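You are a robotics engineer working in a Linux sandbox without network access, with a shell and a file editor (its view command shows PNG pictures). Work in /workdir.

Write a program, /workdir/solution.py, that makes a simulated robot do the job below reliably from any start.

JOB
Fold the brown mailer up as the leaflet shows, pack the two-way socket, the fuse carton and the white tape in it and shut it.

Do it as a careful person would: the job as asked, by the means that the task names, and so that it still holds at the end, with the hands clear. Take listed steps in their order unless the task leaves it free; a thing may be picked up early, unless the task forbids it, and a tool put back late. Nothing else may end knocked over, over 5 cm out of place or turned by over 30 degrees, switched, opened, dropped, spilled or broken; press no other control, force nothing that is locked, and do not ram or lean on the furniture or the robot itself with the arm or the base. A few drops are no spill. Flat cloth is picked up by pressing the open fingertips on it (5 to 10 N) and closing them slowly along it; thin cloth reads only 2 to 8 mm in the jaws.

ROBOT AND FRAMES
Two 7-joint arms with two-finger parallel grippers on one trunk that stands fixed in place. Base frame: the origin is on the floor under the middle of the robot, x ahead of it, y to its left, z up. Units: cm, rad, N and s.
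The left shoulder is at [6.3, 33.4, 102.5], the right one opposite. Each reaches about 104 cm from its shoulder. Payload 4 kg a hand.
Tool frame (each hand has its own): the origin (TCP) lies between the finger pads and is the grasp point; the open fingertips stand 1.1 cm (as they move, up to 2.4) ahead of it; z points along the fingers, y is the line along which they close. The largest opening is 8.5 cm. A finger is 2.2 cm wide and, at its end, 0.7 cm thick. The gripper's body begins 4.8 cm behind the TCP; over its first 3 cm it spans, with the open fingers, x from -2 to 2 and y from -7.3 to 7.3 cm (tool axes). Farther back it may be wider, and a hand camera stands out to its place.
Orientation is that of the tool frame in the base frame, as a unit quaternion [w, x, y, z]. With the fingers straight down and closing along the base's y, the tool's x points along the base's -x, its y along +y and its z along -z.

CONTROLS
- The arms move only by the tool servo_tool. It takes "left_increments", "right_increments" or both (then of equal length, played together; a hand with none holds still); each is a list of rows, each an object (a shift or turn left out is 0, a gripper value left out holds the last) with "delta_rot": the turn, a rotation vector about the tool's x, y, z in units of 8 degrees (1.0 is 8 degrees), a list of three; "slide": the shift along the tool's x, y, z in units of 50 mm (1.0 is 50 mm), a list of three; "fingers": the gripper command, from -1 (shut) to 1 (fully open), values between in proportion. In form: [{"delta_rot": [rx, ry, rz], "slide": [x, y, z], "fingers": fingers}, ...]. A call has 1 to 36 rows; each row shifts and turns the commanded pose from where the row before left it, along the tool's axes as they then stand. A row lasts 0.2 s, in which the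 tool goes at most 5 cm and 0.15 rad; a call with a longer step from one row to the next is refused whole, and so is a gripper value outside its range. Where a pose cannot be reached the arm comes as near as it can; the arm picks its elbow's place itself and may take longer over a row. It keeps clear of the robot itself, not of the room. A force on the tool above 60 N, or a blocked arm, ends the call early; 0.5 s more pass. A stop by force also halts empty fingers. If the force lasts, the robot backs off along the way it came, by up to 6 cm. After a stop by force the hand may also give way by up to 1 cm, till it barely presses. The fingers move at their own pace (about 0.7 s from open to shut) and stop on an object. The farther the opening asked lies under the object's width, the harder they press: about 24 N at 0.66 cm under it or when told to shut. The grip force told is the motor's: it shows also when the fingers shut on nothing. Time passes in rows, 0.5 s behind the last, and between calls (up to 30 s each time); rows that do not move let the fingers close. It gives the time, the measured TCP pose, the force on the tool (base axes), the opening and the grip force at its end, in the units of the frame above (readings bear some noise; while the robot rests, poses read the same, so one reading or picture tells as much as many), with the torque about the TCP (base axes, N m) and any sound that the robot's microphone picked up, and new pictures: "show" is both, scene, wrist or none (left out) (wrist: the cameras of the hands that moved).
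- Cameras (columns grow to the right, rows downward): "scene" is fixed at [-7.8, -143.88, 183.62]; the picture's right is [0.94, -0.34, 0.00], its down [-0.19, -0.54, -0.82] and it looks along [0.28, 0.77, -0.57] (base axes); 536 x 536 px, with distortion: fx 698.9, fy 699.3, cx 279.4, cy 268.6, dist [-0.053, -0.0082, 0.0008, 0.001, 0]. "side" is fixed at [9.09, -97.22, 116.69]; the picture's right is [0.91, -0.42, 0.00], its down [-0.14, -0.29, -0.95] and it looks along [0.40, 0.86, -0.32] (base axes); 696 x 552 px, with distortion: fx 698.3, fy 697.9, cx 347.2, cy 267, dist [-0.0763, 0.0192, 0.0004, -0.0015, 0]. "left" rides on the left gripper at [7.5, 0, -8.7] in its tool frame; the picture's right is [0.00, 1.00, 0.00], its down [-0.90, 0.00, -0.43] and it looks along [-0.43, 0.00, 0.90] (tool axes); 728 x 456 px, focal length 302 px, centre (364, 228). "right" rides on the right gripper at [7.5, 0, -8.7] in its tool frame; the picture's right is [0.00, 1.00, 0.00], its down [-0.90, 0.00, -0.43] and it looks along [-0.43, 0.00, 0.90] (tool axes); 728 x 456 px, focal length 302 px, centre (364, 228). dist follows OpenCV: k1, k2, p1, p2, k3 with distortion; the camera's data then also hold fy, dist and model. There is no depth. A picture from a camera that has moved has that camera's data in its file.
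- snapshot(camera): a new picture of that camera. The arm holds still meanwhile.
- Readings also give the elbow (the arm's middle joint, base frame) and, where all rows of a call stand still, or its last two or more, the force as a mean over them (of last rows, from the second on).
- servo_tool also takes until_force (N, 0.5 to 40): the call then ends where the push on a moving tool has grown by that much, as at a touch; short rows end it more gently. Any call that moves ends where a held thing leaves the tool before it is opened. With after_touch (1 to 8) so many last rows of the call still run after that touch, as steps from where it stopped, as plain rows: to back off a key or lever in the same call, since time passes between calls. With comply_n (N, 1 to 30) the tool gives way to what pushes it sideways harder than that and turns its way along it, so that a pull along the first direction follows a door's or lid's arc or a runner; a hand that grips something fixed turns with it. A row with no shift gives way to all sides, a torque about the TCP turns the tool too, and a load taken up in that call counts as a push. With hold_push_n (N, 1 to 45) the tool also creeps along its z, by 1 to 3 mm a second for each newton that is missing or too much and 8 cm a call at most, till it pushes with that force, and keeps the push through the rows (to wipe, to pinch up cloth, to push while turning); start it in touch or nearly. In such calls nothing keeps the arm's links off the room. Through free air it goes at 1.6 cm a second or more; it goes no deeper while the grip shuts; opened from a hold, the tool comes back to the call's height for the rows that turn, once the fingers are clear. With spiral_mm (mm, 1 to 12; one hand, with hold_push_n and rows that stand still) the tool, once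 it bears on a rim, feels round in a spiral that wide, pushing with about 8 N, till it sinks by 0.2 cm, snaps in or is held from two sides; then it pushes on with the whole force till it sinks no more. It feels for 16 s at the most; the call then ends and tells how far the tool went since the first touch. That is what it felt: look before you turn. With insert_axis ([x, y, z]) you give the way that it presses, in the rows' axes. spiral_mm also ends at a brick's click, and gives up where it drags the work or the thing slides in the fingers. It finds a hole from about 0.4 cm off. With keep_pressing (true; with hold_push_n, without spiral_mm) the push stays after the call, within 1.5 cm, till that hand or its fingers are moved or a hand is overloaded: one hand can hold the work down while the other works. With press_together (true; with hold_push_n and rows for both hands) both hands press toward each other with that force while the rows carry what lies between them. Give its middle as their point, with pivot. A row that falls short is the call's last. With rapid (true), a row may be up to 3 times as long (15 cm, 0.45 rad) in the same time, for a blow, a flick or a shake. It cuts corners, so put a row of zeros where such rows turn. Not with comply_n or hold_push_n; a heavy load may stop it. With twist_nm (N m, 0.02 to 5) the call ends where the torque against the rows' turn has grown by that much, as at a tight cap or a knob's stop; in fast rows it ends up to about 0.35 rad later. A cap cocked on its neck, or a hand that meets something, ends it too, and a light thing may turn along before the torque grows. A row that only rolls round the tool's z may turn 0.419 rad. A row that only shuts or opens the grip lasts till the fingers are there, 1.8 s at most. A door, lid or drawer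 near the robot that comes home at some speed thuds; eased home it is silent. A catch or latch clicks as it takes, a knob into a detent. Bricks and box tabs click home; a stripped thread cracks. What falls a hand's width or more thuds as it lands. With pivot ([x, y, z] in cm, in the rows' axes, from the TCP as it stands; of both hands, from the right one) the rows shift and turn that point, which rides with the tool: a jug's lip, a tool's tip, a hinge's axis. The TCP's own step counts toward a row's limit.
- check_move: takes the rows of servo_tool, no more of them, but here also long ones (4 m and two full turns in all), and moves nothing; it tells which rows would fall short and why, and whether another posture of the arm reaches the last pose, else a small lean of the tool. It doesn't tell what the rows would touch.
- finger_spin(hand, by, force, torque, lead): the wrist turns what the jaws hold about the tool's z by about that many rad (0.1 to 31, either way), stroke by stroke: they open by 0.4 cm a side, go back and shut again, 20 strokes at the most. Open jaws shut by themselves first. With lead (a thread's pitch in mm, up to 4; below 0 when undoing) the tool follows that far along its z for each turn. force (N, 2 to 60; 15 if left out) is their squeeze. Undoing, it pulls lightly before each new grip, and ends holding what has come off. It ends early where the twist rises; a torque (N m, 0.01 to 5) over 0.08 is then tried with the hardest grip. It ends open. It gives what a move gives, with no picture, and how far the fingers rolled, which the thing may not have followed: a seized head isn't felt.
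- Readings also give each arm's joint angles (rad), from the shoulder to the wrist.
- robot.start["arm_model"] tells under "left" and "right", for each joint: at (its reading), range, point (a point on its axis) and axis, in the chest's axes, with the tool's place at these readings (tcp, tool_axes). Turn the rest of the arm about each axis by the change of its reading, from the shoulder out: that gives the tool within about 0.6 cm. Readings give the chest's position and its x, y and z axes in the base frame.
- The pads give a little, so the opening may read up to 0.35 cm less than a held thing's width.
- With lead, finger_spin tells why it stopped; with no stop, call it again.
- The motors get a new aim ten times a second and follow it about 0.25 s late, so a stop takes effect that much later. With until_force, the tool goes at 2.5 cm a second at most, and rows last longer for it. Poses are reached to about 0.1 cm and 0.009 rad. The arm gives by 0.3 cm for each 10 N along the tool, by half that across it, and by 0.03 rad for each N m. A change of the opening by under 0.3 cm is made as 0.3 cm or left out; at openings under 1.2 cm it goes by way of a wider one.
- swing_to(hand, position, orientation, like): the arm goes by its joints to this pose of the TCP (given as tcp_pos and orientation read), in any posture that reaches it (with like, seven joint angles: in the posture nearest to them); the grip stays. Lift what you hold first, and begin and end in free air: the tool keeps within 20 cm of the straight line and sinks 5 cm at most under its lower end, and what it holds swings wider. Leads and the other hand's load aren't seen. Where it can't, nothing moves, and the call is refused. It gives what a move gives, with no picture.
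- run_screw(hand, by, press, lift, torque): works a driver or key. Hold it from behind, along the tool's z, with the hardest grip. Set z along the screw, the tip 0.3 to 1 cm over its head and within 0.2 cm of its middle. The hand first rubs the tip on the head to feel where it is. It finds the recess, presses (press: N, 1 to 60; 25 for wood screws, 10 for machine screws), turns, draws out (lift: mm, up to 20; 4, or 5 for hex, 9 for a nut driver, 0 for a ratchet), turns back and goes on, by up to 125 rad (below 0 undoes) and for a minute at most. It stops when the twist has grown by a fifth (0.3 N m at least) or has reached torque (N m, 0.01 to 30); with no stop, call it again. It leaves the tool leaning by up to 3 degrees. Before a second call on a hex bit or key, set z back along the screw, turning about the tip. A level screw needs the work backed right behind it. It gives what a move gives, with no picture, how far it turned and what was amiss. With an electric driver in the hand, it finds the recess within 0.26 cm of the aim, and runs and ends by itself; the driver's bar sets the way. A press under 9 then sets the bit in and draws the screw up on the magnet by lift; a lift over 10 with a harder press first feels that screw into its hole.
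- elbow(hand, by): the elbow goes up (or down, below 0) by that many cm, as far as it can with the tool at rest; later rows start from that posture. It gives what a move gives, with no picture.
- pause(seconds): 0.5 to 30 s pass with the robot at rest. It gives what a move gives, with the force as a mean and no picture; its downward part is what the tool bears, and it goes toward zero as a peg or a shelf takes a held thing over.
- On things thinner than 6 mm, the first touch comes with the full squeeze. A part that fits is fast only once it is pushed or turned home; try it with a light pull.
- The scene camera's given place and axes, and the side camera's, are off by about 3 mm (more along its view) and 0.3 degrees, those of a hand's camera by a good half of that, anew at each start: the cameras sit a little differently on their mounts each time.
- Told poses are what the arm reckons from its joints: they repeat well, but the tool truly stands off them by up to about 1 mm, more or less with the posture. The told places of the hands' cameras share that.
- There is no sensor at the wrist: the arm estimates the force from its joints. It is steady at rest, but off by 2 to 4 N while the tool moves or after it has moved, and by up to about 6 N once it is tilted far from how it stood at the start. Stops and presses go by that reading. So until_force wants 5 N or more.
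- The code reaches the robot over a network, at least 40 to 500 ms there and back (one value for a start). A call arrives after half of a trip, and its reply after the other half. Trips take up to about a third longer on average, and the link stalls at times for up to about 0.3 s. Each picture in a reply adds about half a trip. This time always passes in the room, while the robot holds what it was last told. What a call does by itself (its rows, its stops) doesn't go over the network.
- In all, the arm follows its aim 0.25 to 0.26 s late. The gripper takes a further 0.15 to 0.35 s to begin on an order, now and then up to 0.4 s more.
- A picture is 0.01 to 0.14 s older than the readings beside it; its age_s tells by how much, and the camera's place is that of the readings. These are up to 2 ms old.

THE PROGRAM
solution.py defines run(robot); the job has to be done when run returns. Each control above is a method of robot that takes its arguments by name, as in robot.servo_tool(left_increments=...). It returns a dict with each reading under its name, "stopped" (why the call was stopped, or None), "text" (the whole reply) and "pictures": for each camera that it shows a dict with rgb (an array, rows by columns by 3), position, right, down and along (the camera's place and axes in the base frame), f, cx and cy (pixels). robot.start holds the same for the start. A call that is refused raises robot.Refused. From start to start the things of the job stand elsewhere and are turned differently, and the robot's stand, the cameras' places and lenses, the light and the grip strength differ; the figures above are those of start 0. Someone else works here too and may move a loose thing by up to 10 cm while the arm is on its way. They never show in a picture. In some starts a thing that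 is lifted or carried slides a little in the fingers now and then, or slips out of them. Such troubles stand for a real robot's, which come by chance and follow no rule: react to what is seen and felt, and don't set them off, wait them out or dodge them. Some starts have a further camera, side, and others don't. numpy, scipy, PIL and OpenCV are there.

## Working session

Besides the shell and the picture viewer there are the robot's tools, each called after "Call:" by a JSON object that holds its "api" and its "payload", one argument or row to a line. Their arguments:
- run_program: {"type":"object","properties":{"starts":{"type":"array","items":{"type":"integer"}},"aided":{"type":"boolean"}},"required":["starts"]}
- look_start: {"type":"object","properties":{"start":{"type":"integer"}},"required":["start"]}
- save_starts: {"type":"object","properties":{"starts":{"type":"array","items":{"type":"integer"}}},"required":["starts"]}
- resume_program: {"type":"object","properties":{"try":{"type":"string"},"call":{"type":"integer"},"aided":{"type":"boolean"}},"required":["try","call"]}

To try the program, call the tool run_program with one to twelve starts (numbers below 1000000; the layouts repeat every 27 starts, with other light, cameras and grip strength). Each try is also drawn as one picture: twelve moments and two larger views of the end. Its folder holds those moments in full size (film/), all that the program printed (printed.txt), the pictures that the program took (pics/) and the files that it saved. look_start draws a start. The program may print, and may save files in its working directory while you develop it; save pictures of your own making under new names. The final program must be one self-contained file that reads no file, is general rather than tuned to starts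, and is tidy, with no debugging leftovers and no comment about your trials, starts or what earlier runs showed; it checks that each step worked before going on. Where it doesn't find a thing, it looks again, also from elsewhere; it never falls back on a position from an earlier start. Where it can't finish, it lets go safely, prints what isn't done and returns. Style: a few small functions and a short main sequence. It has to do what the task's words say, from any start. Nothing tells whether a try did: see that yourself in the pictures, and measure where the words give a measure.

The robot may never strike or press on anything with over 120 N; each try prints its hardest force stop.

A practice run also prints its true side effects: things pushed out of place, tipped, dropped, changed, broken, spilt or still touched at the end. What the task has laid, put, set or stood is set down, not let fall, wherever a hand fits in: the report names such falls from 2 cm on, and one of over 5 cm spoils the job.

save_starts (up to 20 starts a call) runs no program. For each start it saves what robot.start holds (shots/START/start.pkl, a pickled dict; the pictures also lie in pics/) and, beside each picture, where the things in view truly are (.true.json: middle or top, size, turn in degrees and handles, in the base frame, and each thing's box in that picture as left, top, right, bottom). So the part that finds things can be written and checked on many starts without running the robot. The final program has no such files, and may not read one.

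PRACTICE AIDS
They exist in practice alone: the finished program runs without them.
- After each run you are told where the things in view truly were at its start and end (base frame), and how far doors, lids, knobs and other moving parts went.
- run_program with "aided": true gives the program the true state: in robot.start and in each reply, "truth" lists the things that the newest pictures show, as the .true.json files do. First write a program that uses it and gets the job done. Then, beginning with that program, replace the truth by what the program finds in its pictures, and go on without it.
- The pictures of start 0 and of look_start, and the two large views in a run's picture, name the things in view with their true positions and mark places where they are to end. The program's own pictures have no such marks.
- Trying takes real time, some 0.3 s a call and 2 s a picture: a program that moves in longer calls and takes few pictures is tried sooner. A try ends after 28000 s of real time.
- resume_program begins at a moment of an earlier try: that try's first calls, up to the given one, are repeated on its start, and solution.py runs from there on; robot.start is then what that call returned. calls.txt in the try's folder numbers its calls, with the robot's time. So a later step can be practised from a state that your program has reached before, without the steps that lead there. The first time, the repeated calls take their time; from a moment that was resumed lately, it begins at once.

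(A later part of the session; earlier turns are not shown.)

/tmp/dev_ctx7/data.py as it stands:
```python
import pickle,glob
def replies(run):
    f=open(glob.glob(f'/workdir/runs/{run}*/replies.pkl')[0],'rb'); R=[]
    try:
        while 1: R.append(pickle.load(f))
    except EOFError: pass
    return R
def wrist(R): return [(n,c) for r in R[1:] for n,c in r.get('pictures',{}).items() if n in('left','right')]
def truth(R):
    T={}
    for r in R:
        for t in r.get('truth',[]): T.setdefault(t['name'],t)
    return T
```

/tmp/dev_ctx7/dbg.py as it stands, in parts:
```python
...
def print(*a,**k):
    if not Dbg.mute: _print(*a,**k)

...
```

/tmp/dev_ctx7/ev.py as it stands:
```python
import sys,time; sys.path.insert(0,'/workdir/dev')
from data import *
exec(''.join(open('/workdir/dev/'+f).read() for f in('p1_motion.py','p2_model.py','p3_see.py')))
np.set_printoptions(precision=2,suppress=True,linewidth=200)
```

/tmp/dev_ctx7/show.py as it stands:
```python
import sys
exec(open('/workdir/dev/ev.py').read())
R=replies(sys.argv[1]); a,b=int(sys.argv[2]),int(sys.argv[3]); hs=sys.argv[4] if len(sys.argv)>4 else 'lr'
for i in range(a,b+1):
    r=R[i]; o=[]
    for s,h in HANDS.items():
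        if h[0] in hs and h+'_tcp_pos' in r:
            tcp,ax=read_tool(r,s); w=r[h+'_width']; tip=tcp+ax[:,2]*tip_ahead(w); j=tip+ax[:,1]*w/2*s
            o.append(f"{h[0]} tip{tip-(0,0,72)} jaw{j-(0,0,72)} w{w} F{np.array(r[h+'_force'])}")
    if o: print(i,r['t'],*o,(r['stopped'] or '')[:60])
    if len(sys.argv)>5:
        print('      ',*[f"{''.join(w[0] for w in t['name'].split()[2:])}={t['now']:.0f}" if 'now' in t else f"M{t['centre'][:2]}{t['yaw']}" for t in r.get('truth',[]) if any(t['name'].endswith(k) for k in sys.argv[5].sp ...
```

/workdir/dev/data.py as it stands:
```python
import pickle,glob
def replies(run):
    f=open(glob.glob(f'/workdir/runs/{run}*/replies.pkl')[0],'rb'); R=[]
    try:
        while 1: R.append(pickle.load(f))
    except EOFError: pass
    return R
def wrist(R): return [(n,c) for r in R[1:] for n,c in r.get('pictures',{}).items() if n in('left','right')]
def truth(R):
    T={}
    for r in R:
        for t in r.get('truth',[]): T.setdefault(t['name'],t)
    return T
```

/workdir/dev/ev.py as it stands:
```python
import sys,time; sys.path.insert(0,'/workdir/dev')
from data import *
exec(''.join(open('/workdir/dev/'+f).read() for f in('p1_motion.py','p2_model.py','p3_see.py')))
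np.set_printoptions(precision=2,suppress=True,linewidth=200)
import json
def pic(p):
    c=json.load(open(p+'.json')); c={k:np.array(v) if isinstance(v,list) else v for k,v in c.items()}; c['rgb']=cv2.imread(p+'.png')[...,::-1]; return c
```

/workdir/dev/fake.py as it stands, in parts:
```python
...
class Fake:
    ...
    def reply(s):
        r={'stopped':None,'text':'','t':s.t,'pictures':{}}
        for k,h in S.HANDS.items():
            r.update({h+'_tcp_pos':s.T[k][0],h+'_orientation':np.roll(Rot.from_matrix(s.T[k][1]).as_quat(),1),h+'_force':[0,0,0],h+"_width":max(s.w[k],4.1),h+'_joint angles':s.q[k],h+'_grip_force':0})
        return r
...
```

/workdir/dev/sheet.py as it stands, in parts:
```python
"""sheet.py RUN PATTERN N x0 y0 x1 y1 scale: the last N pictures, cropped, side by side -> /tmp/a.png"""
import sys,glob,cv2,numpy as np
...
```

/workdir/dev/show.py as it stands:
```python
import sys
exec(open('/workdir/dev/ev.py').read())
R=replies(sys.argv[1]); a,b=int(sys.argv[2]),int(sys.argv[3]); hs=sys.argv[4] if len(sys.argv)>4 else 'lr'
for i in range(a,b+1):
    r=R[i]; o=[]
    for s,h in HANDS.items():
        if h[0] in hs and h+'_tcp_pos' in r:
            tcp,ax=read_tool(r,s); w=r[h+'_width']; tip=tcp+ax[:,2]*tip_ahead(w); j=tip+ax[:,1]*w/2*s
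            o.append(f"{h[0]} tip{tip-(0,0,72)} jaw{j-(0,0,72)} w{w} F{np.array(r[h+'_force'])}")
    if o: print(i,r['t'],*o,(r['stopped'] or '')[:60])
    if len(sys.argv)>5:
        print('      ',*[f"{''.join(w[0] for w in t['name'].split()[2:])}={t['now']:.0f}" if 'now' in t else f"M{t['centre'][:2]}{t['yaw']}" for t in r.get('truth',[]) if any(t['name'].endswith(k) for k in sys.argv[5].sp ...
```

Call:
{"api": "run_program", "payload": {
  "starts": [0,7,3,19],
  "aided": true
}}

```text
start 0: the program ran to its end; ended at 1192 s after 463 calls; force stops 0; side effects: none; picture: runs/054_start0/film.png
truly, at the start (base frame, cm): brown mailer middle [31.0, -16.2, 72.1], turned -93.0 degrees; two-way socket middle [53.8, -25.4, 73.3], turned -116.0 degrees; brown mailer inside top [31.4, -16.2, 72.3], turned -93.0 degrees; fuse carton middle [64.7, -31.6, 72.9], turned 77.0 degrees; white tape middle [44.8, 14.1, 72.9], turned -154.0 degrees; brown mailer left inner wall middle [32.2, 3.7, 72.2], turned to -0.0 degrees (shut 90.0, open 0.0); brown mailer left wall top middle [32.0, 0.3, 72.2], turned to -0.0 degrees (shut 90.0, open 0.0); brown mailer left back ear middle [40.4, -4.7, 72.2], turned to 0.0 degrees (shut 90.0, open 0.0); brown mailer left outer wall middle [31.8, -3.2, 72.2], turned to -0.0 degrees (shut 90.0, open 0.0); brown mailer left lid wing middle [49.1, -6.2, 72.1], turned to 0.0 degrees (shut 90.0, open 0.0); brown mailer right lid wing middle [47.9, -28.2, 72.1], turned to 0.0 degrees (shut 90.0, open 0.0); brown mailer left front ear middle [23.1, -3.7, 72.2], turned to -0.0 degrees (shut 90.0, open 0.0); brown mailer back wall middle [39.8, -16.7, 72.1], turned to -0.0 degrees (shut 90.0, open 0.0); brown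 mailer right back ear middle [39.0, -28.6, 72.1], turned to 0.0 degrees (shut 90.0, open 0.0); brown mailer right inner wall middle [29.9, -36.1, 72.2], turned to -0.0 degrees (shut 90.0, open 0.0); brown mailer lid middle [48.5, -17.2, 72.1], turned to -0.0 degrees (shut 90.0, open 0.0)
truly, at the end (base frame, cm): brown mailer middle [53.0, 0.2, 72.1], turned -90.0 degrees; two-way socket middle [46.2, -21.1, 73.0], turned -121.0 degrees; brown mailer inside top [53.4, 0.2, 72.3], turned -90.0 degrees; fuse carton middle [64.7, -31.6, 72.9], turned 77.0 degrees; white tape middle [46.6, 29.5, 72.9], turned -154.0 degrees; red plug shell middle [54.8, 52.9, 74.2], turned -90.0 degrees
truly, parts that move: brown mailer left inner wall turns from 90 (shut) to 0 (open) degrees: -0 at the start, -0 to 140.4 on the way, 89.1 at the end; brown mailer left wall top turns from 90 (shut) to 0 (open) degrees: -0 at the start, -0 to 92.8 on the way, 90.2 at the end; brown mailer left back ear turns from 90 (shut) to 0 (open) degrees: 0 at the start, -50.7 to 146.1 on the way, 89.5 at the end; brown mailer left outer wall turns from 90 (shut) to 0 (open) degrees: -0 at the start, -0.1 to 90.6 on the way, 89.6 at the end; brown mailer left lid wing turns from 90 (shut) to 0 (open) degrees: 0 at the start, -21.3 to 34.6 on the way, -4 at the end; brown mailer right lid wing turns from 90 (shut) to 0 (open) degrees: 0 at the start, 0 to 0.2 on the way, 0.1 at the end; brown mailer left front ear turns from 90 (shut) to 0 (open) degrees: -0 at the start, -50 to 149.1 on the way, 89.5 at the end; brown mailer back wall turns from 90 (shut) to 0 (open) degrees: -0 at the start, -0 to 153.9 on the way, 89.4 at the end
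.14
#252  l e(-0.04,0.12,0.32) F(-4,-3,11) w0.95 r e(-0.06,0.04,1.21) F(6,-0,22) M(-0.1,0.2) liw=100 lwt=81 heard: click, click
pressed M(-0.1,0.3) y1 bw=89 fw=91 lbe=90 lfe=90 liw=88 lwing=-4 low=90 lwt=93 lid=-14 rwt=88
#268 LOOK ok lid:-12 lo:91 lt:90 li:90 0.92 fit  e(-0.21,-0.26,-1.0) box  e(-0.26,-0.06,-1.0) M(-0.1,0.3) y1 lbe=90 lfe=90 liw=88 lwing=-4 low=90 lwt=92 rfe=90 riw=91 row=90 rwt=88
#280 LOOK ok lid:-12 0.85 fit  e(-0.10,-0.26,0.0) box  e(0.00,-0.16,0.0) M(-0.2,15.2) y0 lbe=90 lfe=90 liw=89 lwing=-4 low=90 lwt=90 rfe=90 riw=91 row=90 rwt=88
#287 pick right two-way socket True w=3.67
in hand two-way socket 0.54 -4.36 [ 0.01  0.07 -0.52]
#292 put_in False
#304 look_for two-way socket [22.24 -5.8 ] 244 e(0.10,-0.20,0.0)
#312 pick right two-way socket True w=3.67
in hand two-way socket 0.54 -2.79 [-0.31 -0.03 -0.58]
#317 put_in False
#329 look_for two-way socket [21.94 -5.7 ] 244 e(0.20,-0.20,0.0)
#337 pick right two-way socket True w=3.67
in hand two-way socket 0.52 -2.79 [-0.33 -0.01 -0.43]
  !! ["stopped in row 7 (right hand): the force on the tool changed by as much as was asked; the commanded pose now lies on the row's line, as far along as the tool got"]
#342 put_in False
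#354 look_for two-way socket [22.04 -5.8 ] 244 e(0.10,-0.20,0.0)
#362 pick right two-way socket True w=3.67
in hand two-way socket 0.52 -2.57 [-0.31 -0.02 -0.55]
#367 put_in False
#379 look_for two-way socket [21.94 -5.8 ] 244 e(0.10,-0.20,0.0)
  !! ['stopped in row 3 (right hand): the held thing left the tool; the commanded pose is now the measured one']
#394 pick right two-way socket True w=3.67
in hand two-way socket 0.51 -2.57 [-0.33 -0.03 -0.53]
#399 put_in False
#411 look_for two-way socket [21.94 -5.7 ] 240 e(0.10,-0.20,0.0)
#419 pick right two-way socket True w=3.67
in hand two-way socket 0.51 -2.92 [-0.3  -0.03 -0.55]
#424 put_in False
#436 look_for two-way socket [22.04 -5.7 ] 240 e(0.10,-0.20,0.0)
#444 pick right two-way socket True w=3.67
in hand two-way socket 0.52 -2.57 [-0.14  0.03  0.88]
  !! ["stopped in row 6 (right hand): the force on the tool changed by as much as was asked; the commanded pose now lies on the row's line, as far along as the tool got"]
#449 put_in False
#461 look_for two-way socket [21.34 -6.7 ] 240 e(0.10,-0.20,1.0)
Stopped: the two-way socket could not be packed. Not done: pack the two-way socket, pack the fuse carton, pack the white tape, look the box over, fold the tuck flap, fold the right wing, fold the left wing, shut the lid.

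start 7: the program ran to its end; ended at 1127 s after 464 calls; force stops 0; side effects: none; picture: runs/054_start7/film.png
truly, at the start (base frame, cm): brown mailer middle [59.1, -5.0, 72.2], turned 116.0 degrees; two-way socket middle [70.2, -34.7, 73.0], turned -110.0 degrees; brown mailer inside top [58.7, -5.2, 72.3], turned 116.0 degrees; fuse carton middle [54.3, -35.9, 72.9], turned 37.0 degrees; white tape middle [70.0, 17.0, 72.9], turned 97.0 degrees; brown mailer left lid wing middle [48.1, -22.6, 72.2], turned to -0.0 degrees (shut 90.0, open 0.0); brown mailer left back ear middle [56.5, -19.6, 72.2], turned to -0.0 degrees (shut 90.0, open 0.0); brown mailer right inner wall middle [50.4, 12.9, 72.2], turned to -0.0 degrees (shut 90.0, open 0.0); brown mailer right wall top middle [51.9, 9.8, 72.2], turned to -0.0 degrees (shut 90.0, open 0.0); brown mailer left inner wall middle [67.7, -22.9, 72.2], turned to -0.0 degrees (shut 90.0, open 0.0); brown mailer right back ear middle [46.0, 2.0, 72.2], turned to -0.0 degrees (shut 90.0, open 0.0); brown mailer right outer wall middle [53.4, 6.7, 72.2], turned to 0.0 degrees (shut 90.0, open 0.0); brown mailer left wall top middle [66.2, -19.9, 72.2], turned to -0.0 degrees (shut 90.0, open 0.0); brown mailer left outer wall middle [64.7, -16.7, 72.2], turned to 0.0 degrees (shut 90.0, open 0.0); brown mailer lid middle [43.4, -12.6, 72.2], turned to -0.0 degrees (shut 90.0, open 0.0); brown mailer right lid wing middle [38.5, -2.7, 72.2], turned to -0.0 degrees (shut 90.0, open 0.0)
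truly, at the end (base frame, cm): brown mailer middle [53.3, -0.2, 72.1], turned -90.0 degrees; two-way socket middle [47.0, -22.1, 73.0], turned -110.0 degrees; brown mailer inside top [53.7, -0.2, 72.3], turned -90.0 degrees; fuse carton middle [54.3, -35.9, 72.9], turned 37.0 degrees; white tape middle [70.0, 37.4, 72.9], turned 96.0 degrees
truly, parts that move: brown mailer left lid wing turns from 90 (shut) to 0 (open) degrees: -0 at the start, -20.4 to 36.7 on the way, -2.4 at the end; brown mailer left back ear turns from 90 (shut) to 0 (open) degrees: -0 at the start, -37.5 to 144.5 on the way, 89.5 at the end; brown mailer right inner wall turns from 90 (shut) to 0 (open) degrees: -0 at the start, -0 to 139 on the way, 92.9 at the end; brown mailer right wall top turns from 90 (shut) to 0 (open) degrees: -0 at the start, -0.7 to 87.8 on the way, 86.4 at the end; brown mailer left inner wall turns from 90 (shut) to 0 (open) degrees: -0 at the start, -0 to 139 on the way, 93.3 at the end; brown mailer right back ear turns from 90 (shut) to 0 (open) degrees: -0 at the start, -37.5 to 146.3 on the way, 89.5 at the end; brown mailer right outer wall turns from 90 (shut) to 0 (open) degrees: 0 at the start, 0 to 90.5 on the way, 89.6 at the end; brown mailer left wall top turns from 90 (shut) to 0 (open) degrees: -0 at the start, -0 to 88.5 on the way, 86 at the end
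.8) box  e(0.04,-0.09,0.8) M(-0.1,-0.0) y-1 lbe=85 lfe=89 lwing=-3 rfe=90
prise -0.20 -0.04
#221  r e(0.03,0.13,0.39) F(0,-5,11) w0.96 l e(0.02,0.02,1.15) F(-3,-3,25) M(-0.3,0.1) bw=88 riw=100 rwt=81 heard: click, click
pressed M(-0.3,0.2) y0 bw=88 fw=90 lid=-14 rbe=90 rfe=90 riw=93 row=90 rwt=88
#237 LOOK ok lid:-14 ro:91 rt:90 ri:90 0.97 fit  e(0.03,-0.16,0.6) box  e(-0.17,-0.06,-0.2) M(-0.3,0.2) y0 lbe=85 lfe=89 lwing=-2 rfe=90 riw=93 row=90 rwt=87
prise -0.11 -0.06
#259  l e(-0.04,0.05,0.35) F(-2,-5,10) w0.96 r e(-0.10,0.04,1.23) F(5,-7,23) bw=89 liw=100 lwt=80 heard: click, click
pressed M(0.2,0.3) y0 bw=89 fw=90 lbe=90 lfe=90 liw=92 lwing=-2 low=90 lwt=88 lid=-14 rwt=86
#275 LOOK ok lid:-13 lo:91 lt:90 li:90 0.96 fit  e(0.04,-0.13,0.8) box  e(-0.26,-0.03,-0.2) M(0.2,0.3) y0 lbe=90 lfe=90 liw=92 lwing=-2 low=90 lwt=87 rfe=90 riw=93 row=90 rwt=86
#287 LOOK ok lid:-12 0.94 fit  e(0.10,-0.13,0.8) box  e(-0.30,-0.03,0.0) M(0.4,9.0) y-3 lbe=90 lfe=90 liw=93 lwing=-2 low=90 lwt=86 rfe=90 riw=93 row=90 rwt=86
#295 pick right two-way socket True w=3.72
in hand two-way socket 0.49 -2.93 [-0.2   0.06 -0.55]
#300 put_in False
#312 look_for two-way socket [21.67 -5.8 ] 250 e(0.10,0.00,0.0)
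#320 pick right two-way socket True w=3.68
in hand two-way socket 0.50 -2.93 [-0.17 -0.01 -0.46]
#325 put_in False
#337 look_for two-way socket [21.77 -5.8 ] 250 e(0.10,0.00,0.0)
#345 pick right two-way socket True w=3.68
in hand two-way socket 0.50 -2.93 [-0.1   0.05 -0.45]
#350 put_in False
#362 look_for two-way socket [21.97 -5.7 ] 250 e(0.20,0.00,0.0)
#370 pick right two-way socket True w=3.68
in hand two-way socket 0.50 -2.93 [-0.16 -0.01 -0.5 ]
#375 put_in False
#387 look_for two-way socket [21.97 -5.8 ] 250 e(0.10,-0.10,0.0)
#395 pick right two-way socket True w=3.72
in hand two-way socket 0.50 -2.93 [-0.2   0.03 -0.51]
#400 put_in False
#412 look_for two-way socket [21.87 -5.8 ] 250 e(0.10,-0.10,0.0)
#420 pick right two-way socket True w=3.68
in hand two-way socket 0.49 -2.93 [-0.25 -0.02 -0.58]
#425 put_in False
#437 look_for two-way socket [21.87 -5.8 ] 250 e(0.10,-0.10,0.0)
#445 pick right two-way socket True w=3.68
in hand two-way socket 0.49 -2.93 [-0.12 -0.03 -0.54]
#450 put_in False
#462 look_for two-way socket [21.87 -5.8 ] 250 e(0.20,0.00,0.0)
Stopped: the two-way socket could not be packed. Not done: pack the two-way socket, pack the fuse carton, pack the white tape, look the box over, fold the tuck flap, fold the right wing, fold the left wing, shut the lid.

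start 3: the program ran to its end; ended at 1260 s after 469 calls; force stops 0; side effects: none; picture: runs/054_start3/film.png
truly, at the start (base frame, cm): brown mailer middle [35.0, 2.4, 72.1], turned -129.0 degrees; two-way socket middle [58.2, -20.3, 73.0], turned 62.0 degrees; brown mailer inside top [35.3, 2.2, 72.3], turned -129.0 degrees; fuse carton middle [49.1, -17.7, 73.2], turned 134.0 degrees; white tape middle [54.9, 27.8, 72.9], turned -141.0 degrees; brown mailer left inner wall middle [47.5, 17.9, 72.2], turned to -0.0 degrees (shut 90.0, open 0.0); brown mailer left wall top middle [45.4, 15.3, 72.2], turned to -0.0 degrees (shut 90.0, open 0.0); brown mailer left outer wall middle [43.2, 12.5, 72.2], turned to -0.0 degrees (shut 90.0, open 0.0); brown mailer left back ear middle [49.3, 6.3, 72.2], turned to 0.0 degrees (shut 90.0, open 0.0); brown mailer right lid wing middle [41.6, -17.1, 72.1], turned to 0.0 degrees (shut 90.0, open 0.0); brown mailer left front ear middle [35.8, 17.2, 72.2], turned to -0.0 degrees (shut 90.0, open 0.0); brown mailer tuck flap middle [55.0, -13.8, 72.1], turned to 0.0 degrees (shut 90.0, open 0.0); brown mailer left lid wing middle [55.5, 0.0, 72.1], turned to 0.0 degrees (shut 90.0, open 0.0); brown mailer lid middle [48.5, -8.5, 72.1], turned to -0.0 degrees (shut 90.0, open 0.0); brown mailer right back ear middle [34.2, -12.3, 72.1], turned to 0.0 degrees (shut 90.0, open 0.0); brown mailer back wall middle [41.8, -3.1, 72.1], turned to -0.0 degrees (shut 90.0, open 0.0)
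truly, at the end (base frame, cm): brown mailer middle [53.3, -0.1, 72.1], turned -90.0 degrees; two-way socket middle [47.1, -22.3, 73.0], turned 61.0 degrees; brown mailer inside top [53.7, -0.1, 72.3], turned -90.0 degrees; fuse carton middle [46.5, 35.2, 72.9], turned 134.0 degrees; white tape middle [56.8, 37.3, 72.9], turned -141.0 degrees
truly, parts that move: brown mailer left inner wall turns from 90 (shut) to 0 (open) degrees: -0 at the start, -0 to 136 on the way, 91.9 at the end; brown mailer left wall top turns from 90 (shut) to 0 (open) degrees: -0 at the start, -0 to 90.2 on the way, 87.5 at the end; brown mailer left outer wall turns from 90 (shut) to 0 (open) degrees: -0 at the start, -0 to 90.6 on the way, 89.6 at the end; brown mailer left back ear turns from 90 (shut) to 0 (open) degrees: 0 at the start, -45.4 to 148.6 on the way, 89.5 at the end; brown mailer right lid wing turns from 90 (shut) to 0 (open) degrees: 0 at the start, 0 to 0.2 on the way, 0.1 at the end; brown mailer left front ear turns from 90 (shut) to 0 (open) degrees: -0 at the start, -46 to 143.6 on the way, 89.5 at the end; brown mailer tuck flap turns from 90 (shut) to 0 (open) degrees: 0 at the start, 0 to 0.1 on the way, 0.1 at the end; brown mailer left lid wing turns from 90 (shut) to 0 (open) degrees: 0 at the start, -21.8 to 36.2 on the way, -3.9 at the end
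01,0.12,0.42) F(4,-5,10) w0.97 l e(-0.05,0.02,1.26) F(-3,0,19) bw=88 riw=100 rwt=80 heard: click, click
pressed M(0.0,0.1) y0 bw=88 fw=91 lid=-12 rbe=90 rfe=90 riw=87 row=90 rwt=93
#245 LOOK ok lid:-12 ro:92 rt:90 ri:90 0.95 fit  e(0.02,0.08,0.0) box  e(0.02,0.13,0.0) M(0.1,-0.0) y0 lfe=85 lwing=-4 rbe=90 rfe=90 riw=88 row=90 rwt=92
prise -0.27 -0.04
#267  l e(-0.08,0.09,0.36) F(-2,0,10) w0.97 r e(-0.07,0.10,1.25) F(4,-6,17) M(0.2,0.2) tilt1 bw=89 liw=100 lwt=81 heard: click, click
pressed M(0.2,0.2) y0 bw=89 fw=90 lbe=90 lfe=90 liw=90 lwing=-4 low=90 lwt=90 lid=-11 rwt=92
#283 LOOK ok lid:-10 lo:91 lt:90 li:90 0.95 fit  e(-0.03,0.02,0.4) box  e(-0.18,-0.08,0.0) M(0.2,0.2) y0 lbe=90 lfe=90 liw=90 lwing=-4 low=90 lwt=89 rfe=90 riw=88 row=90 rwt=92
#295 LOOK ok lid:-11 0.90 fit  e(-0.20,0.07,0.4) box  e(-0.30,-0.18,0.0) M(-0.2,14.0) y0 lbe=90 lfe=90 liw=92 lwing=-4 low=90 lwt=88 rfe=90 riw=88 row=90 rwt=92
#303 pick right two-way socket True w=3.68
in hand two-way socket 0.53 -2.91 [-0.07 -0.04 -0.48]
  !! ["stopped in row 7 (right hand): the force on the tool changed by as much as was asked; the commanded pose now lies on the row's line, as far along as the tool got"]
#308 put_in False
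#320 look_for two-way socket [22.02 -5.7 ] 242 e(0.20,-0.10,0.0)
#330 pick right two-way socket False w=6.16
#342 look_for two-way socket [20.72  1.8 ] 240 e(0.20,-0.20,-1.0)
#350 pick right two-way socket True w=3.73
in hand two-way socket 0.53 -2.92 [-0.1  -0.09 -0.62]
#355 put_in False
#367 look_for two-way socket [22.12 -5.7 ] 240 e(0.20,-0.10,0.0)
#375 pick right two-way socket True w=3.68
in hand two-way socket 0.53 -2.92 [-0.14 -0.03 -0.45]
#380 put_in False
#392 look_for two-way socket [22.02 -5.7 ] 240 e(0.20,-0.10,0.0)
#400 pick right two-way socket True w=3.68
in hand two-way socket 0.53 -2.92 [-0.14 -0.07 -0.48]
#405 put_in False
#417 look_for two-way socket [22.02 -5.7 ] 240 e(0.30,-0.10,0.0)
#425 pick right two-way socket True w=3.73
in hand two-way socket 0.53 -2.92 [-0.08 -0.01 -0.56]
#430 put_in False
#442 look_for two-way socket [22.02 -5.8 ] 240 e(0.20,0.00,0.0)
#450 pick right two-way socket True w=3.68
in hand two-way socket 0.52 -2.92 [-0.05  0.01 -0.56]
#455 put_in False
#467 look_for two-way socket [22.12 -5.7 ] 240 e(0.20,-0.10,-1.0)
Stopped: the two-way socket could not be packed. Not done: pack the two-way socket, pack the fuse carton, pack the white tape, look the box over, fold the tuck flap, fold the right wing, fold the left wing, shut the lid.

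start 19: the program ran to its end; ended at 1214 s after 510 calls; force stops 0; side effects: none; picture: runs/054_start19/film.png
truly, at the start (base frame, cm): brown mailer middle [56.3, 16.1, 72.2], turned 139.0 degrees; two-way socket middle [66.2, -10.6, 73.0], turned -123.0 degrees; brown mailer inside top [56.0, 15.8, 72.3], turned 139.0 degrees; fuse carton middle [67.6, -20.8, 72.9], turned 62.0 degrees; white tape middle [77.4, 39.9, 72.9], turned 52.0 degrees; brown mailer left lid wing middle [53.1, -4.4, 72.2], turned to -0.0 degrees (shut 90.0, open 0.0); brown mailer left back ear middle [59.6, 1.6, 72.2], turned to -0.0 degrees (shut 90.0, open 0.0); brown mailer lid middle [44.8, 2.9, 72.2], turned to -0.0 degrees (shut 90.0, open 0.0); brown mailer tuck flap middle [39.3, -3.3, 72.1], turned to 0.0 degrees (shut 90.0, open 0.0); brown mailer right front ear middle [52.9, 30.5, 72.2], turned to -0.0 degrees (shut 90.0, open 0.0); brown mailer back wall middle [50.5, 9.4, 72.2], turned to 0.0 degrees (shut 90.0, open 0.0); brown mailer right inner wall middle [41.3, 29.2, 72.2], turned to -0.0 degrees (shut 90.0, open 0.0); brown mailer right wall top middle [43.9, 26.9, 72.2], turned to -0.0 degrees (shut 90.0, open 0.0); brown mailer right outer wall middle [46.5, 24.6, 72.2], turned to 0.0 degrees (shut 90.0, open 0.0); brown mailer left wall top middle [68.7, 5.2, 72.2], turned to -0.0 degrees (shut 90.0, open 0.0); brown mailer left outer wall middle [66.1, 7.5, 72.2], turned to 0.0 degrees (shut 90.0, open 0.0)
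truly, at the end (base frame, cm): brown mailer middle [53.4, 0.2, 72.1], turned -90.0 degrees; two-way socket middle [46.9, 21.9, 73.0], turned -120.0 degrees; brown mailer inside top [53.8, 0.2, 72.3], turned -90.0 degrees; fuse carton middle [67.3, -24.1, 72.9], turned 62.0 degrees; white tape middle [70.6, 47.2, 72.9], turned 51.0 degrees
truly, parts that move: brown mailer left lid wing turns from 90 (shut) to 0 (open) degrees: -0 at the start, -21.1 to 33.9 on the way, -4 at the end; brown mailer left back ear turns from 90 (shut) to 0 (open) degrees: -0 at the start, -43.3 to 148.3 on the way, 89.5 at the end; brown mailer lid turns from 90 (shut) to 0 (open) degrees: -0 at the start, -27 to 7.2 on the way, -12.6 at the end; brown mailer tuck flap turns from 90 (shut) to 0 (open) degrees: 0 at the start, 0 to 0.1 on the way, 0.1 at the end; brown mailer right front ear turns from 90 (shut) to 0 (open) degrees: -0 at the start, -43.3 to 151.5 on the way, 89.5 at the end; brown mailer back wall turns from 90 (shut) to 0 (open) degrees: 0 at the start, -0.1 to 151.9 on the way, 89.4 at the end; brown mailer right inner wall turns from 90 (shut) to 0 (open) degrees: -0 at the start, -0 to 138.4 on the way, 93.6 at the end; brown mailer right wall top turns from 90 (shut) to 0 (open) degrees: -0 at the start, -0.8 to 87.1 on the way, 85.7 at the end
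 e(0.13,-0.01,0.6) box  e(0.13,0.24,0.0) M(0.2,-0.1) y0 lfe=85 lwing=-4 rbe=87 rfe=89
prise -0.10 -0.07
#262  r e(0.02,0.08,0.45) F(2,-4,12) w0.97 l e(0.05,0.05,1.24) F(-6,-6,24) M(-0.3,0.1) riw=100 rwt=80 heard: click, click
pressed M(-0.2,0.2) y0 bw=88 fw=90 lid=-13 rbe=90 rfe=90 riw=93 row=90 rwt=87
#278 LOOK ok lid:-14 ro:94 rt:90 ri:90 0.97 fit  e(0.13,0.00,0.0) box  e(-0.17,0.00,0.0) M(-0.2,0.2) y0 lfe=85 lwing=-4 rbe=90 rfe=90 riw=93 row=90 rwt=86
prise -0.00 -0.09
Trouble: the tabs did not click
#321 LOOK ok lid:-11 lo:89 lt:90 li:90 0.97 fit  e(0.13,0.01,0.4) box  e(-0.47,-0.09,0.0) M(0.0,0.5) y0 lbe=90 lfe=90 liw=99 lwing=-4 low=90 lwt=80 rfe=90 riw=94 row=90 rwt=86
#333 LOOK ok lid:-12 0.92 fit  e(0.10,-0.04,0.6) box  e(-0.40,-0.09,0.0) M(-0.1,9.1) y0 lbe=90 lfe=90 liw=101 lwing=-4 low=90 lwt=79 rfe=90 riw=94 row=90 rwt=86
#341 pick left two-way socket True w=3.68
in hand two-way socket 0.42 -4.90 [-0.31  0.09 -0.47]
#346 put_in False
#358 look_for two-way socket [-21.59  -5.7 ] 238 e(0.20,-0.10,-1.0)
#366 pick left two-way socket True w=3.72
in hand two-way socket 0.45 -4.90 [-0.18  0.04 -0.55]
#371 put_in False
#383 look_for two-way socket [-21.79  -5.8 ] 238 e(0.20,0.00,-1.0)
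#391 pick left two-way socket True w=3.72
in hand two-way socket 0.42 -4.75 [-0.27  0.01 -0.45]
#396 put_in False
#408 look_for two-way socket [-21.89  -5.9 ] 240 e(0.20,0.00,1.0)
#416 pick left two-way socket True w=3.72
in hand two-way socket 0.43 -4.87 [-0.28  0.04 -0.52]
#421 put_in False
#433 look_for two-way socket [-21.69  -5.9 ] 240 e(0.20,0.00,0.0)
#441 pick left two-way socket True w=3.68
in hand two-way socket 0.43 -4.87 [-0.18  0.08 -0.57]
#446 put_in False
#458 look_for two-way socket [-21.89  -5.9 ] 240 e(0.20,0.00,0.0)
#466 pick left two-way socket True w=3.72
in hand two-way socket 0.43 -4.87 [-0.19  0.02 -0.51]
#471 put_in False
#483 look_for two-way socket [-21.89  -5.8 ] 240 e(0.30,0.00,0.0)
#491 pick left two-way socket True w=3.68
in hand two-way socket 0.43 -4.75 [-0.29 -0.03 -0.43]
  !! ["stopped in row 7 (left hand): the force on the tool changed by as much as was asked; the commanded pose now lies on the row's line, as far along as the tool got"]
#496 put_in False
#508 look_for two-way socket [-21.79  -5.9 ] 240 e(0.20,0.00,0.0)
Stopped: the two-way socket could not be packed. Not done: pack the two-way socket, pack the fuse carton, pack the white tape, look the box over, fold the tuck flap, fold the right wing, fold the left wing, shut the lid.
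```

```bash
cd /workdir; python3 - <<'E'
exec(open('/workdir/dev/ev.py').read())
R=replies('054_start19')
for i,r in enumerate(R):
    if r.get('heard'): print(i,r['t'],r['heard'])
I=[]
for run,n in (('054_start0',290),('054_start7',298),('054_start19',344),('054_start0',447)):
    R=replies(run)
    for k in range(n-2,n+2):
        for h,c in R[k].get('pictures',{}).items(): I.append(c['rgb'][100:400,164:564,::-1]); print(run,k)
cv2.imwrite('/tmp/a.png',np.vstack([np.hstack(I[:2]),np.hstack(I[2:4])]))
E
python3 dev/show.py 054_start19 294 302 lr "left wall top,left inner wall" | cut -c1-200; sed -n 1,25p runs/054_start19/printed.txt | cut -c1-200
```

```text
262 714.1 click, click
301 818.3 click, click
054_start0 289
054_start7 297
054_start19 343
054_start0 446
294 796.4 r tip[43.61 -3.03  0.26] jaw[43.61 -3.03  0.26] w0.0 F[-1.  -1.2 18.5] l tip[43.24 10.47  9.49] jaw[43.83  8.19 10.8 ] w5.4 F[-1.9  1.1  1.7] 
       liw=47 lwt=10
295 802.5 r tip[43.61 -3.02  0.26] jaw[43.61 -3.02  0.26] w0.0 F[-1.1 -0.9 18.6] l tip[43.67  8.65  3.36] jaw[43.69  7.31  3.36] w2.67 F[-1.2 -4.1  2.8] 
       lwt=10 liw=141
296 805.9 r tip[43.65 -2.93  0.28] jaw[43.65 -2.93  0.28] w0.0 F[ 0.2  1.3 17.5] l tip[44.28  9.3   3.15] jaw[44.28  8.74  3.15] w1.12 F[-3.2 -8.5  1. ] 
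       lwt=49 liw=126
297 807.4 r tip[43.7  -3.02 10.52] jaw[43.7  -3.02 10.52] w0.0 F[-0.4  0.3  0.3] l tip[44.28  9.71  3.09] jaw[44.28  9.22  3.08] w0.97 F[-1.2 -0.2  2. ] 
       lwt=56 liw=122
298 809.8 r tip[47.23  2.12 11.11] jaw[47.23  2.12 11.11] w0.0 F[0.7 1.9 0.5] l tip[44.26  9.69  3.06] jaw[44.26  9.23  3.06] w0.92 F[-2.1 -0.9 -0.3] 
       lwt=59 liw=120
299 811.0 r tip[47.23  9.86  8.25] jaw[47.23  9.86  8.25] w0.0 F[0.4 0.2 1.2] l tip[44.25  9.69  3.06] jaw[44.25  9.23  3.06] w0.92 F[-1.9 -1.1  0.4] 
       lwt=59 liw=120
300 815.8 r tip[47.24  9.9   6.97] jaw[47.24  9.9   6.97] w0.0 F[-2.2 -2.6 22.3] l tip[44.31  9.65  2.83] jaw[44.31  9.17  2.84] w0.97 F[-6.1 -0.4  9.5] 
       liw=102 lwt=78
301 818.3 r tip[47.26  9.89  6.95] jaw[47.26  9.89  6.95] w0.0 F[-2.  -2.7 22.2] l tip[44.32  9.65  2.81] jaw[44.32  9.16  2.81] w0.97 F[-4.9  0.1 10.5] 
       liw=100 lwt=80
302 819.3 r tip[47.21  9.84  8.36] jaw[47.21  9.84  8.36] w0.0 F[0.5 0.9 1.3] l tip[44.32  9.61  2.8 ] jaw[44.32  9.13  2.8 ] w0.97 F[-6.9 -0.6 11.5] 
       liw=100 lwt=80
#10 read_scene (56.6,16.1,139) e(0.30,0.00,-0.2) edge 32 two-(66.5,-10.5,238) fuse(67.8,-20.7,62) whit(77.6,39.9,-10)
#10 find_spot -1 [66. 38.]
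#17 pick left two-way socket True w=6.20
#30 read_scene (56.6,16.1,139) e(0.25,0.00,-0.2) edge 32 two-(66.4,38.4,238) fuse(67.8,-20.7,62) whit(77.6,39.9,-10)
#30 find_spot 1 [ 68. -24.]
#37 pick right fuse carton True w=4.00
#50 read_scene (56.6,16.1,139) e(0.25,0.00,-0.2) edge 32 two-(66.4,38.3,238) fuse(67.5,-24.0,62) whit(77.6,39.9,-10)
#50 find_spot -1 [71. 47.]
#57 pick left white tape True w=4.68
#70 read_scene (56.6,16.1,139) e(0.30,0.00,-0.2) edge 32 two-(66.4,38.3,238) fuse(67.5,-24.0,62) whit(70.9,47.1,-10)
#77 slide_blank FAILED a pose is out of reach
Trouble: a pose is out of reach
#87 read_scene (52.2,12.9,-178) e(0.30,-0.00,-0.4) edge 32 two-(66.4,38.4,238) fuse(67.5,-23.9,62) whit(70.9,47.1,-10)
#95 slide_blank (52.2,12.9,-178)(44.0,-0.0,-90)(44.0,-0.0,-90)
#103 read_scene (42.2,-0.1,-102) e(0.20,0.05,0.0) edge 32 two-(66.4,38.3,238) fuse(67.5,-24.0,62) whit(70.9,47.1,-10)
#110 slide_blank (42.2,-0.1,-102)(44.0,-0.0,-90)(44.0,-0.0,-90)
#118 read_scene (44.2,0.0,-90) e(0.25,0.00,0.0) edge 32 two-(66.4,38.3,238) fuse(67.5,-24.0,62) whit(70.9,47.1,-10)
prise -0.18 -0.15
#143 LOOK ok lid:-1 front:91 rfe:-21 lfe:-22 0.98 fit  e(0.03,-0.10,0.0) box  e(0.03,-0.00,-1.0) M(0.0,0.0) y0 fw=90 lfe=-22 rfe=-22
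prise 0.08 -0.04
#183 LOOK ok lid:2 back:89 lw:14 rbe:-21 lbe:-21 0.97 fit  e(-0.02,-0.06,-0.2) box  e(0.13,0.14,-1.0) M(0.1,-0.1) y1 lbe=-21 lfe=-22 lwing=14 rbe=-21 rfe=-22
#207 LOOK ok lid:-13 front:83 rfe:88 rbe:88 0.98 fit  e(0.13,-0.06,0.2) box  e(0.13,0.14,-1.0) M(0.1,-0.1) y1 lfe=-22 lwing=14 rbe=88 rfe=90
#240 LOOK ok lid:-14 front:91 lfe:88 lbe:88 lw:-4 0.98 fit  e(0.13,-0.01,0.6) box  e(0.13,0.24,0.0) M(0.2,-0.1) y0 lfe=85 lwing=-4 rbe=87 rfe=89
prise -0.10 -0.07
#262  r e(0.02,0.08,0.45) F(2,-4,12) w0.97 l e(0.05,0.05,1.24) F(-6,-6,24) M(-0.3,0.1) riw=100 rwt=80 heard: click, click
```

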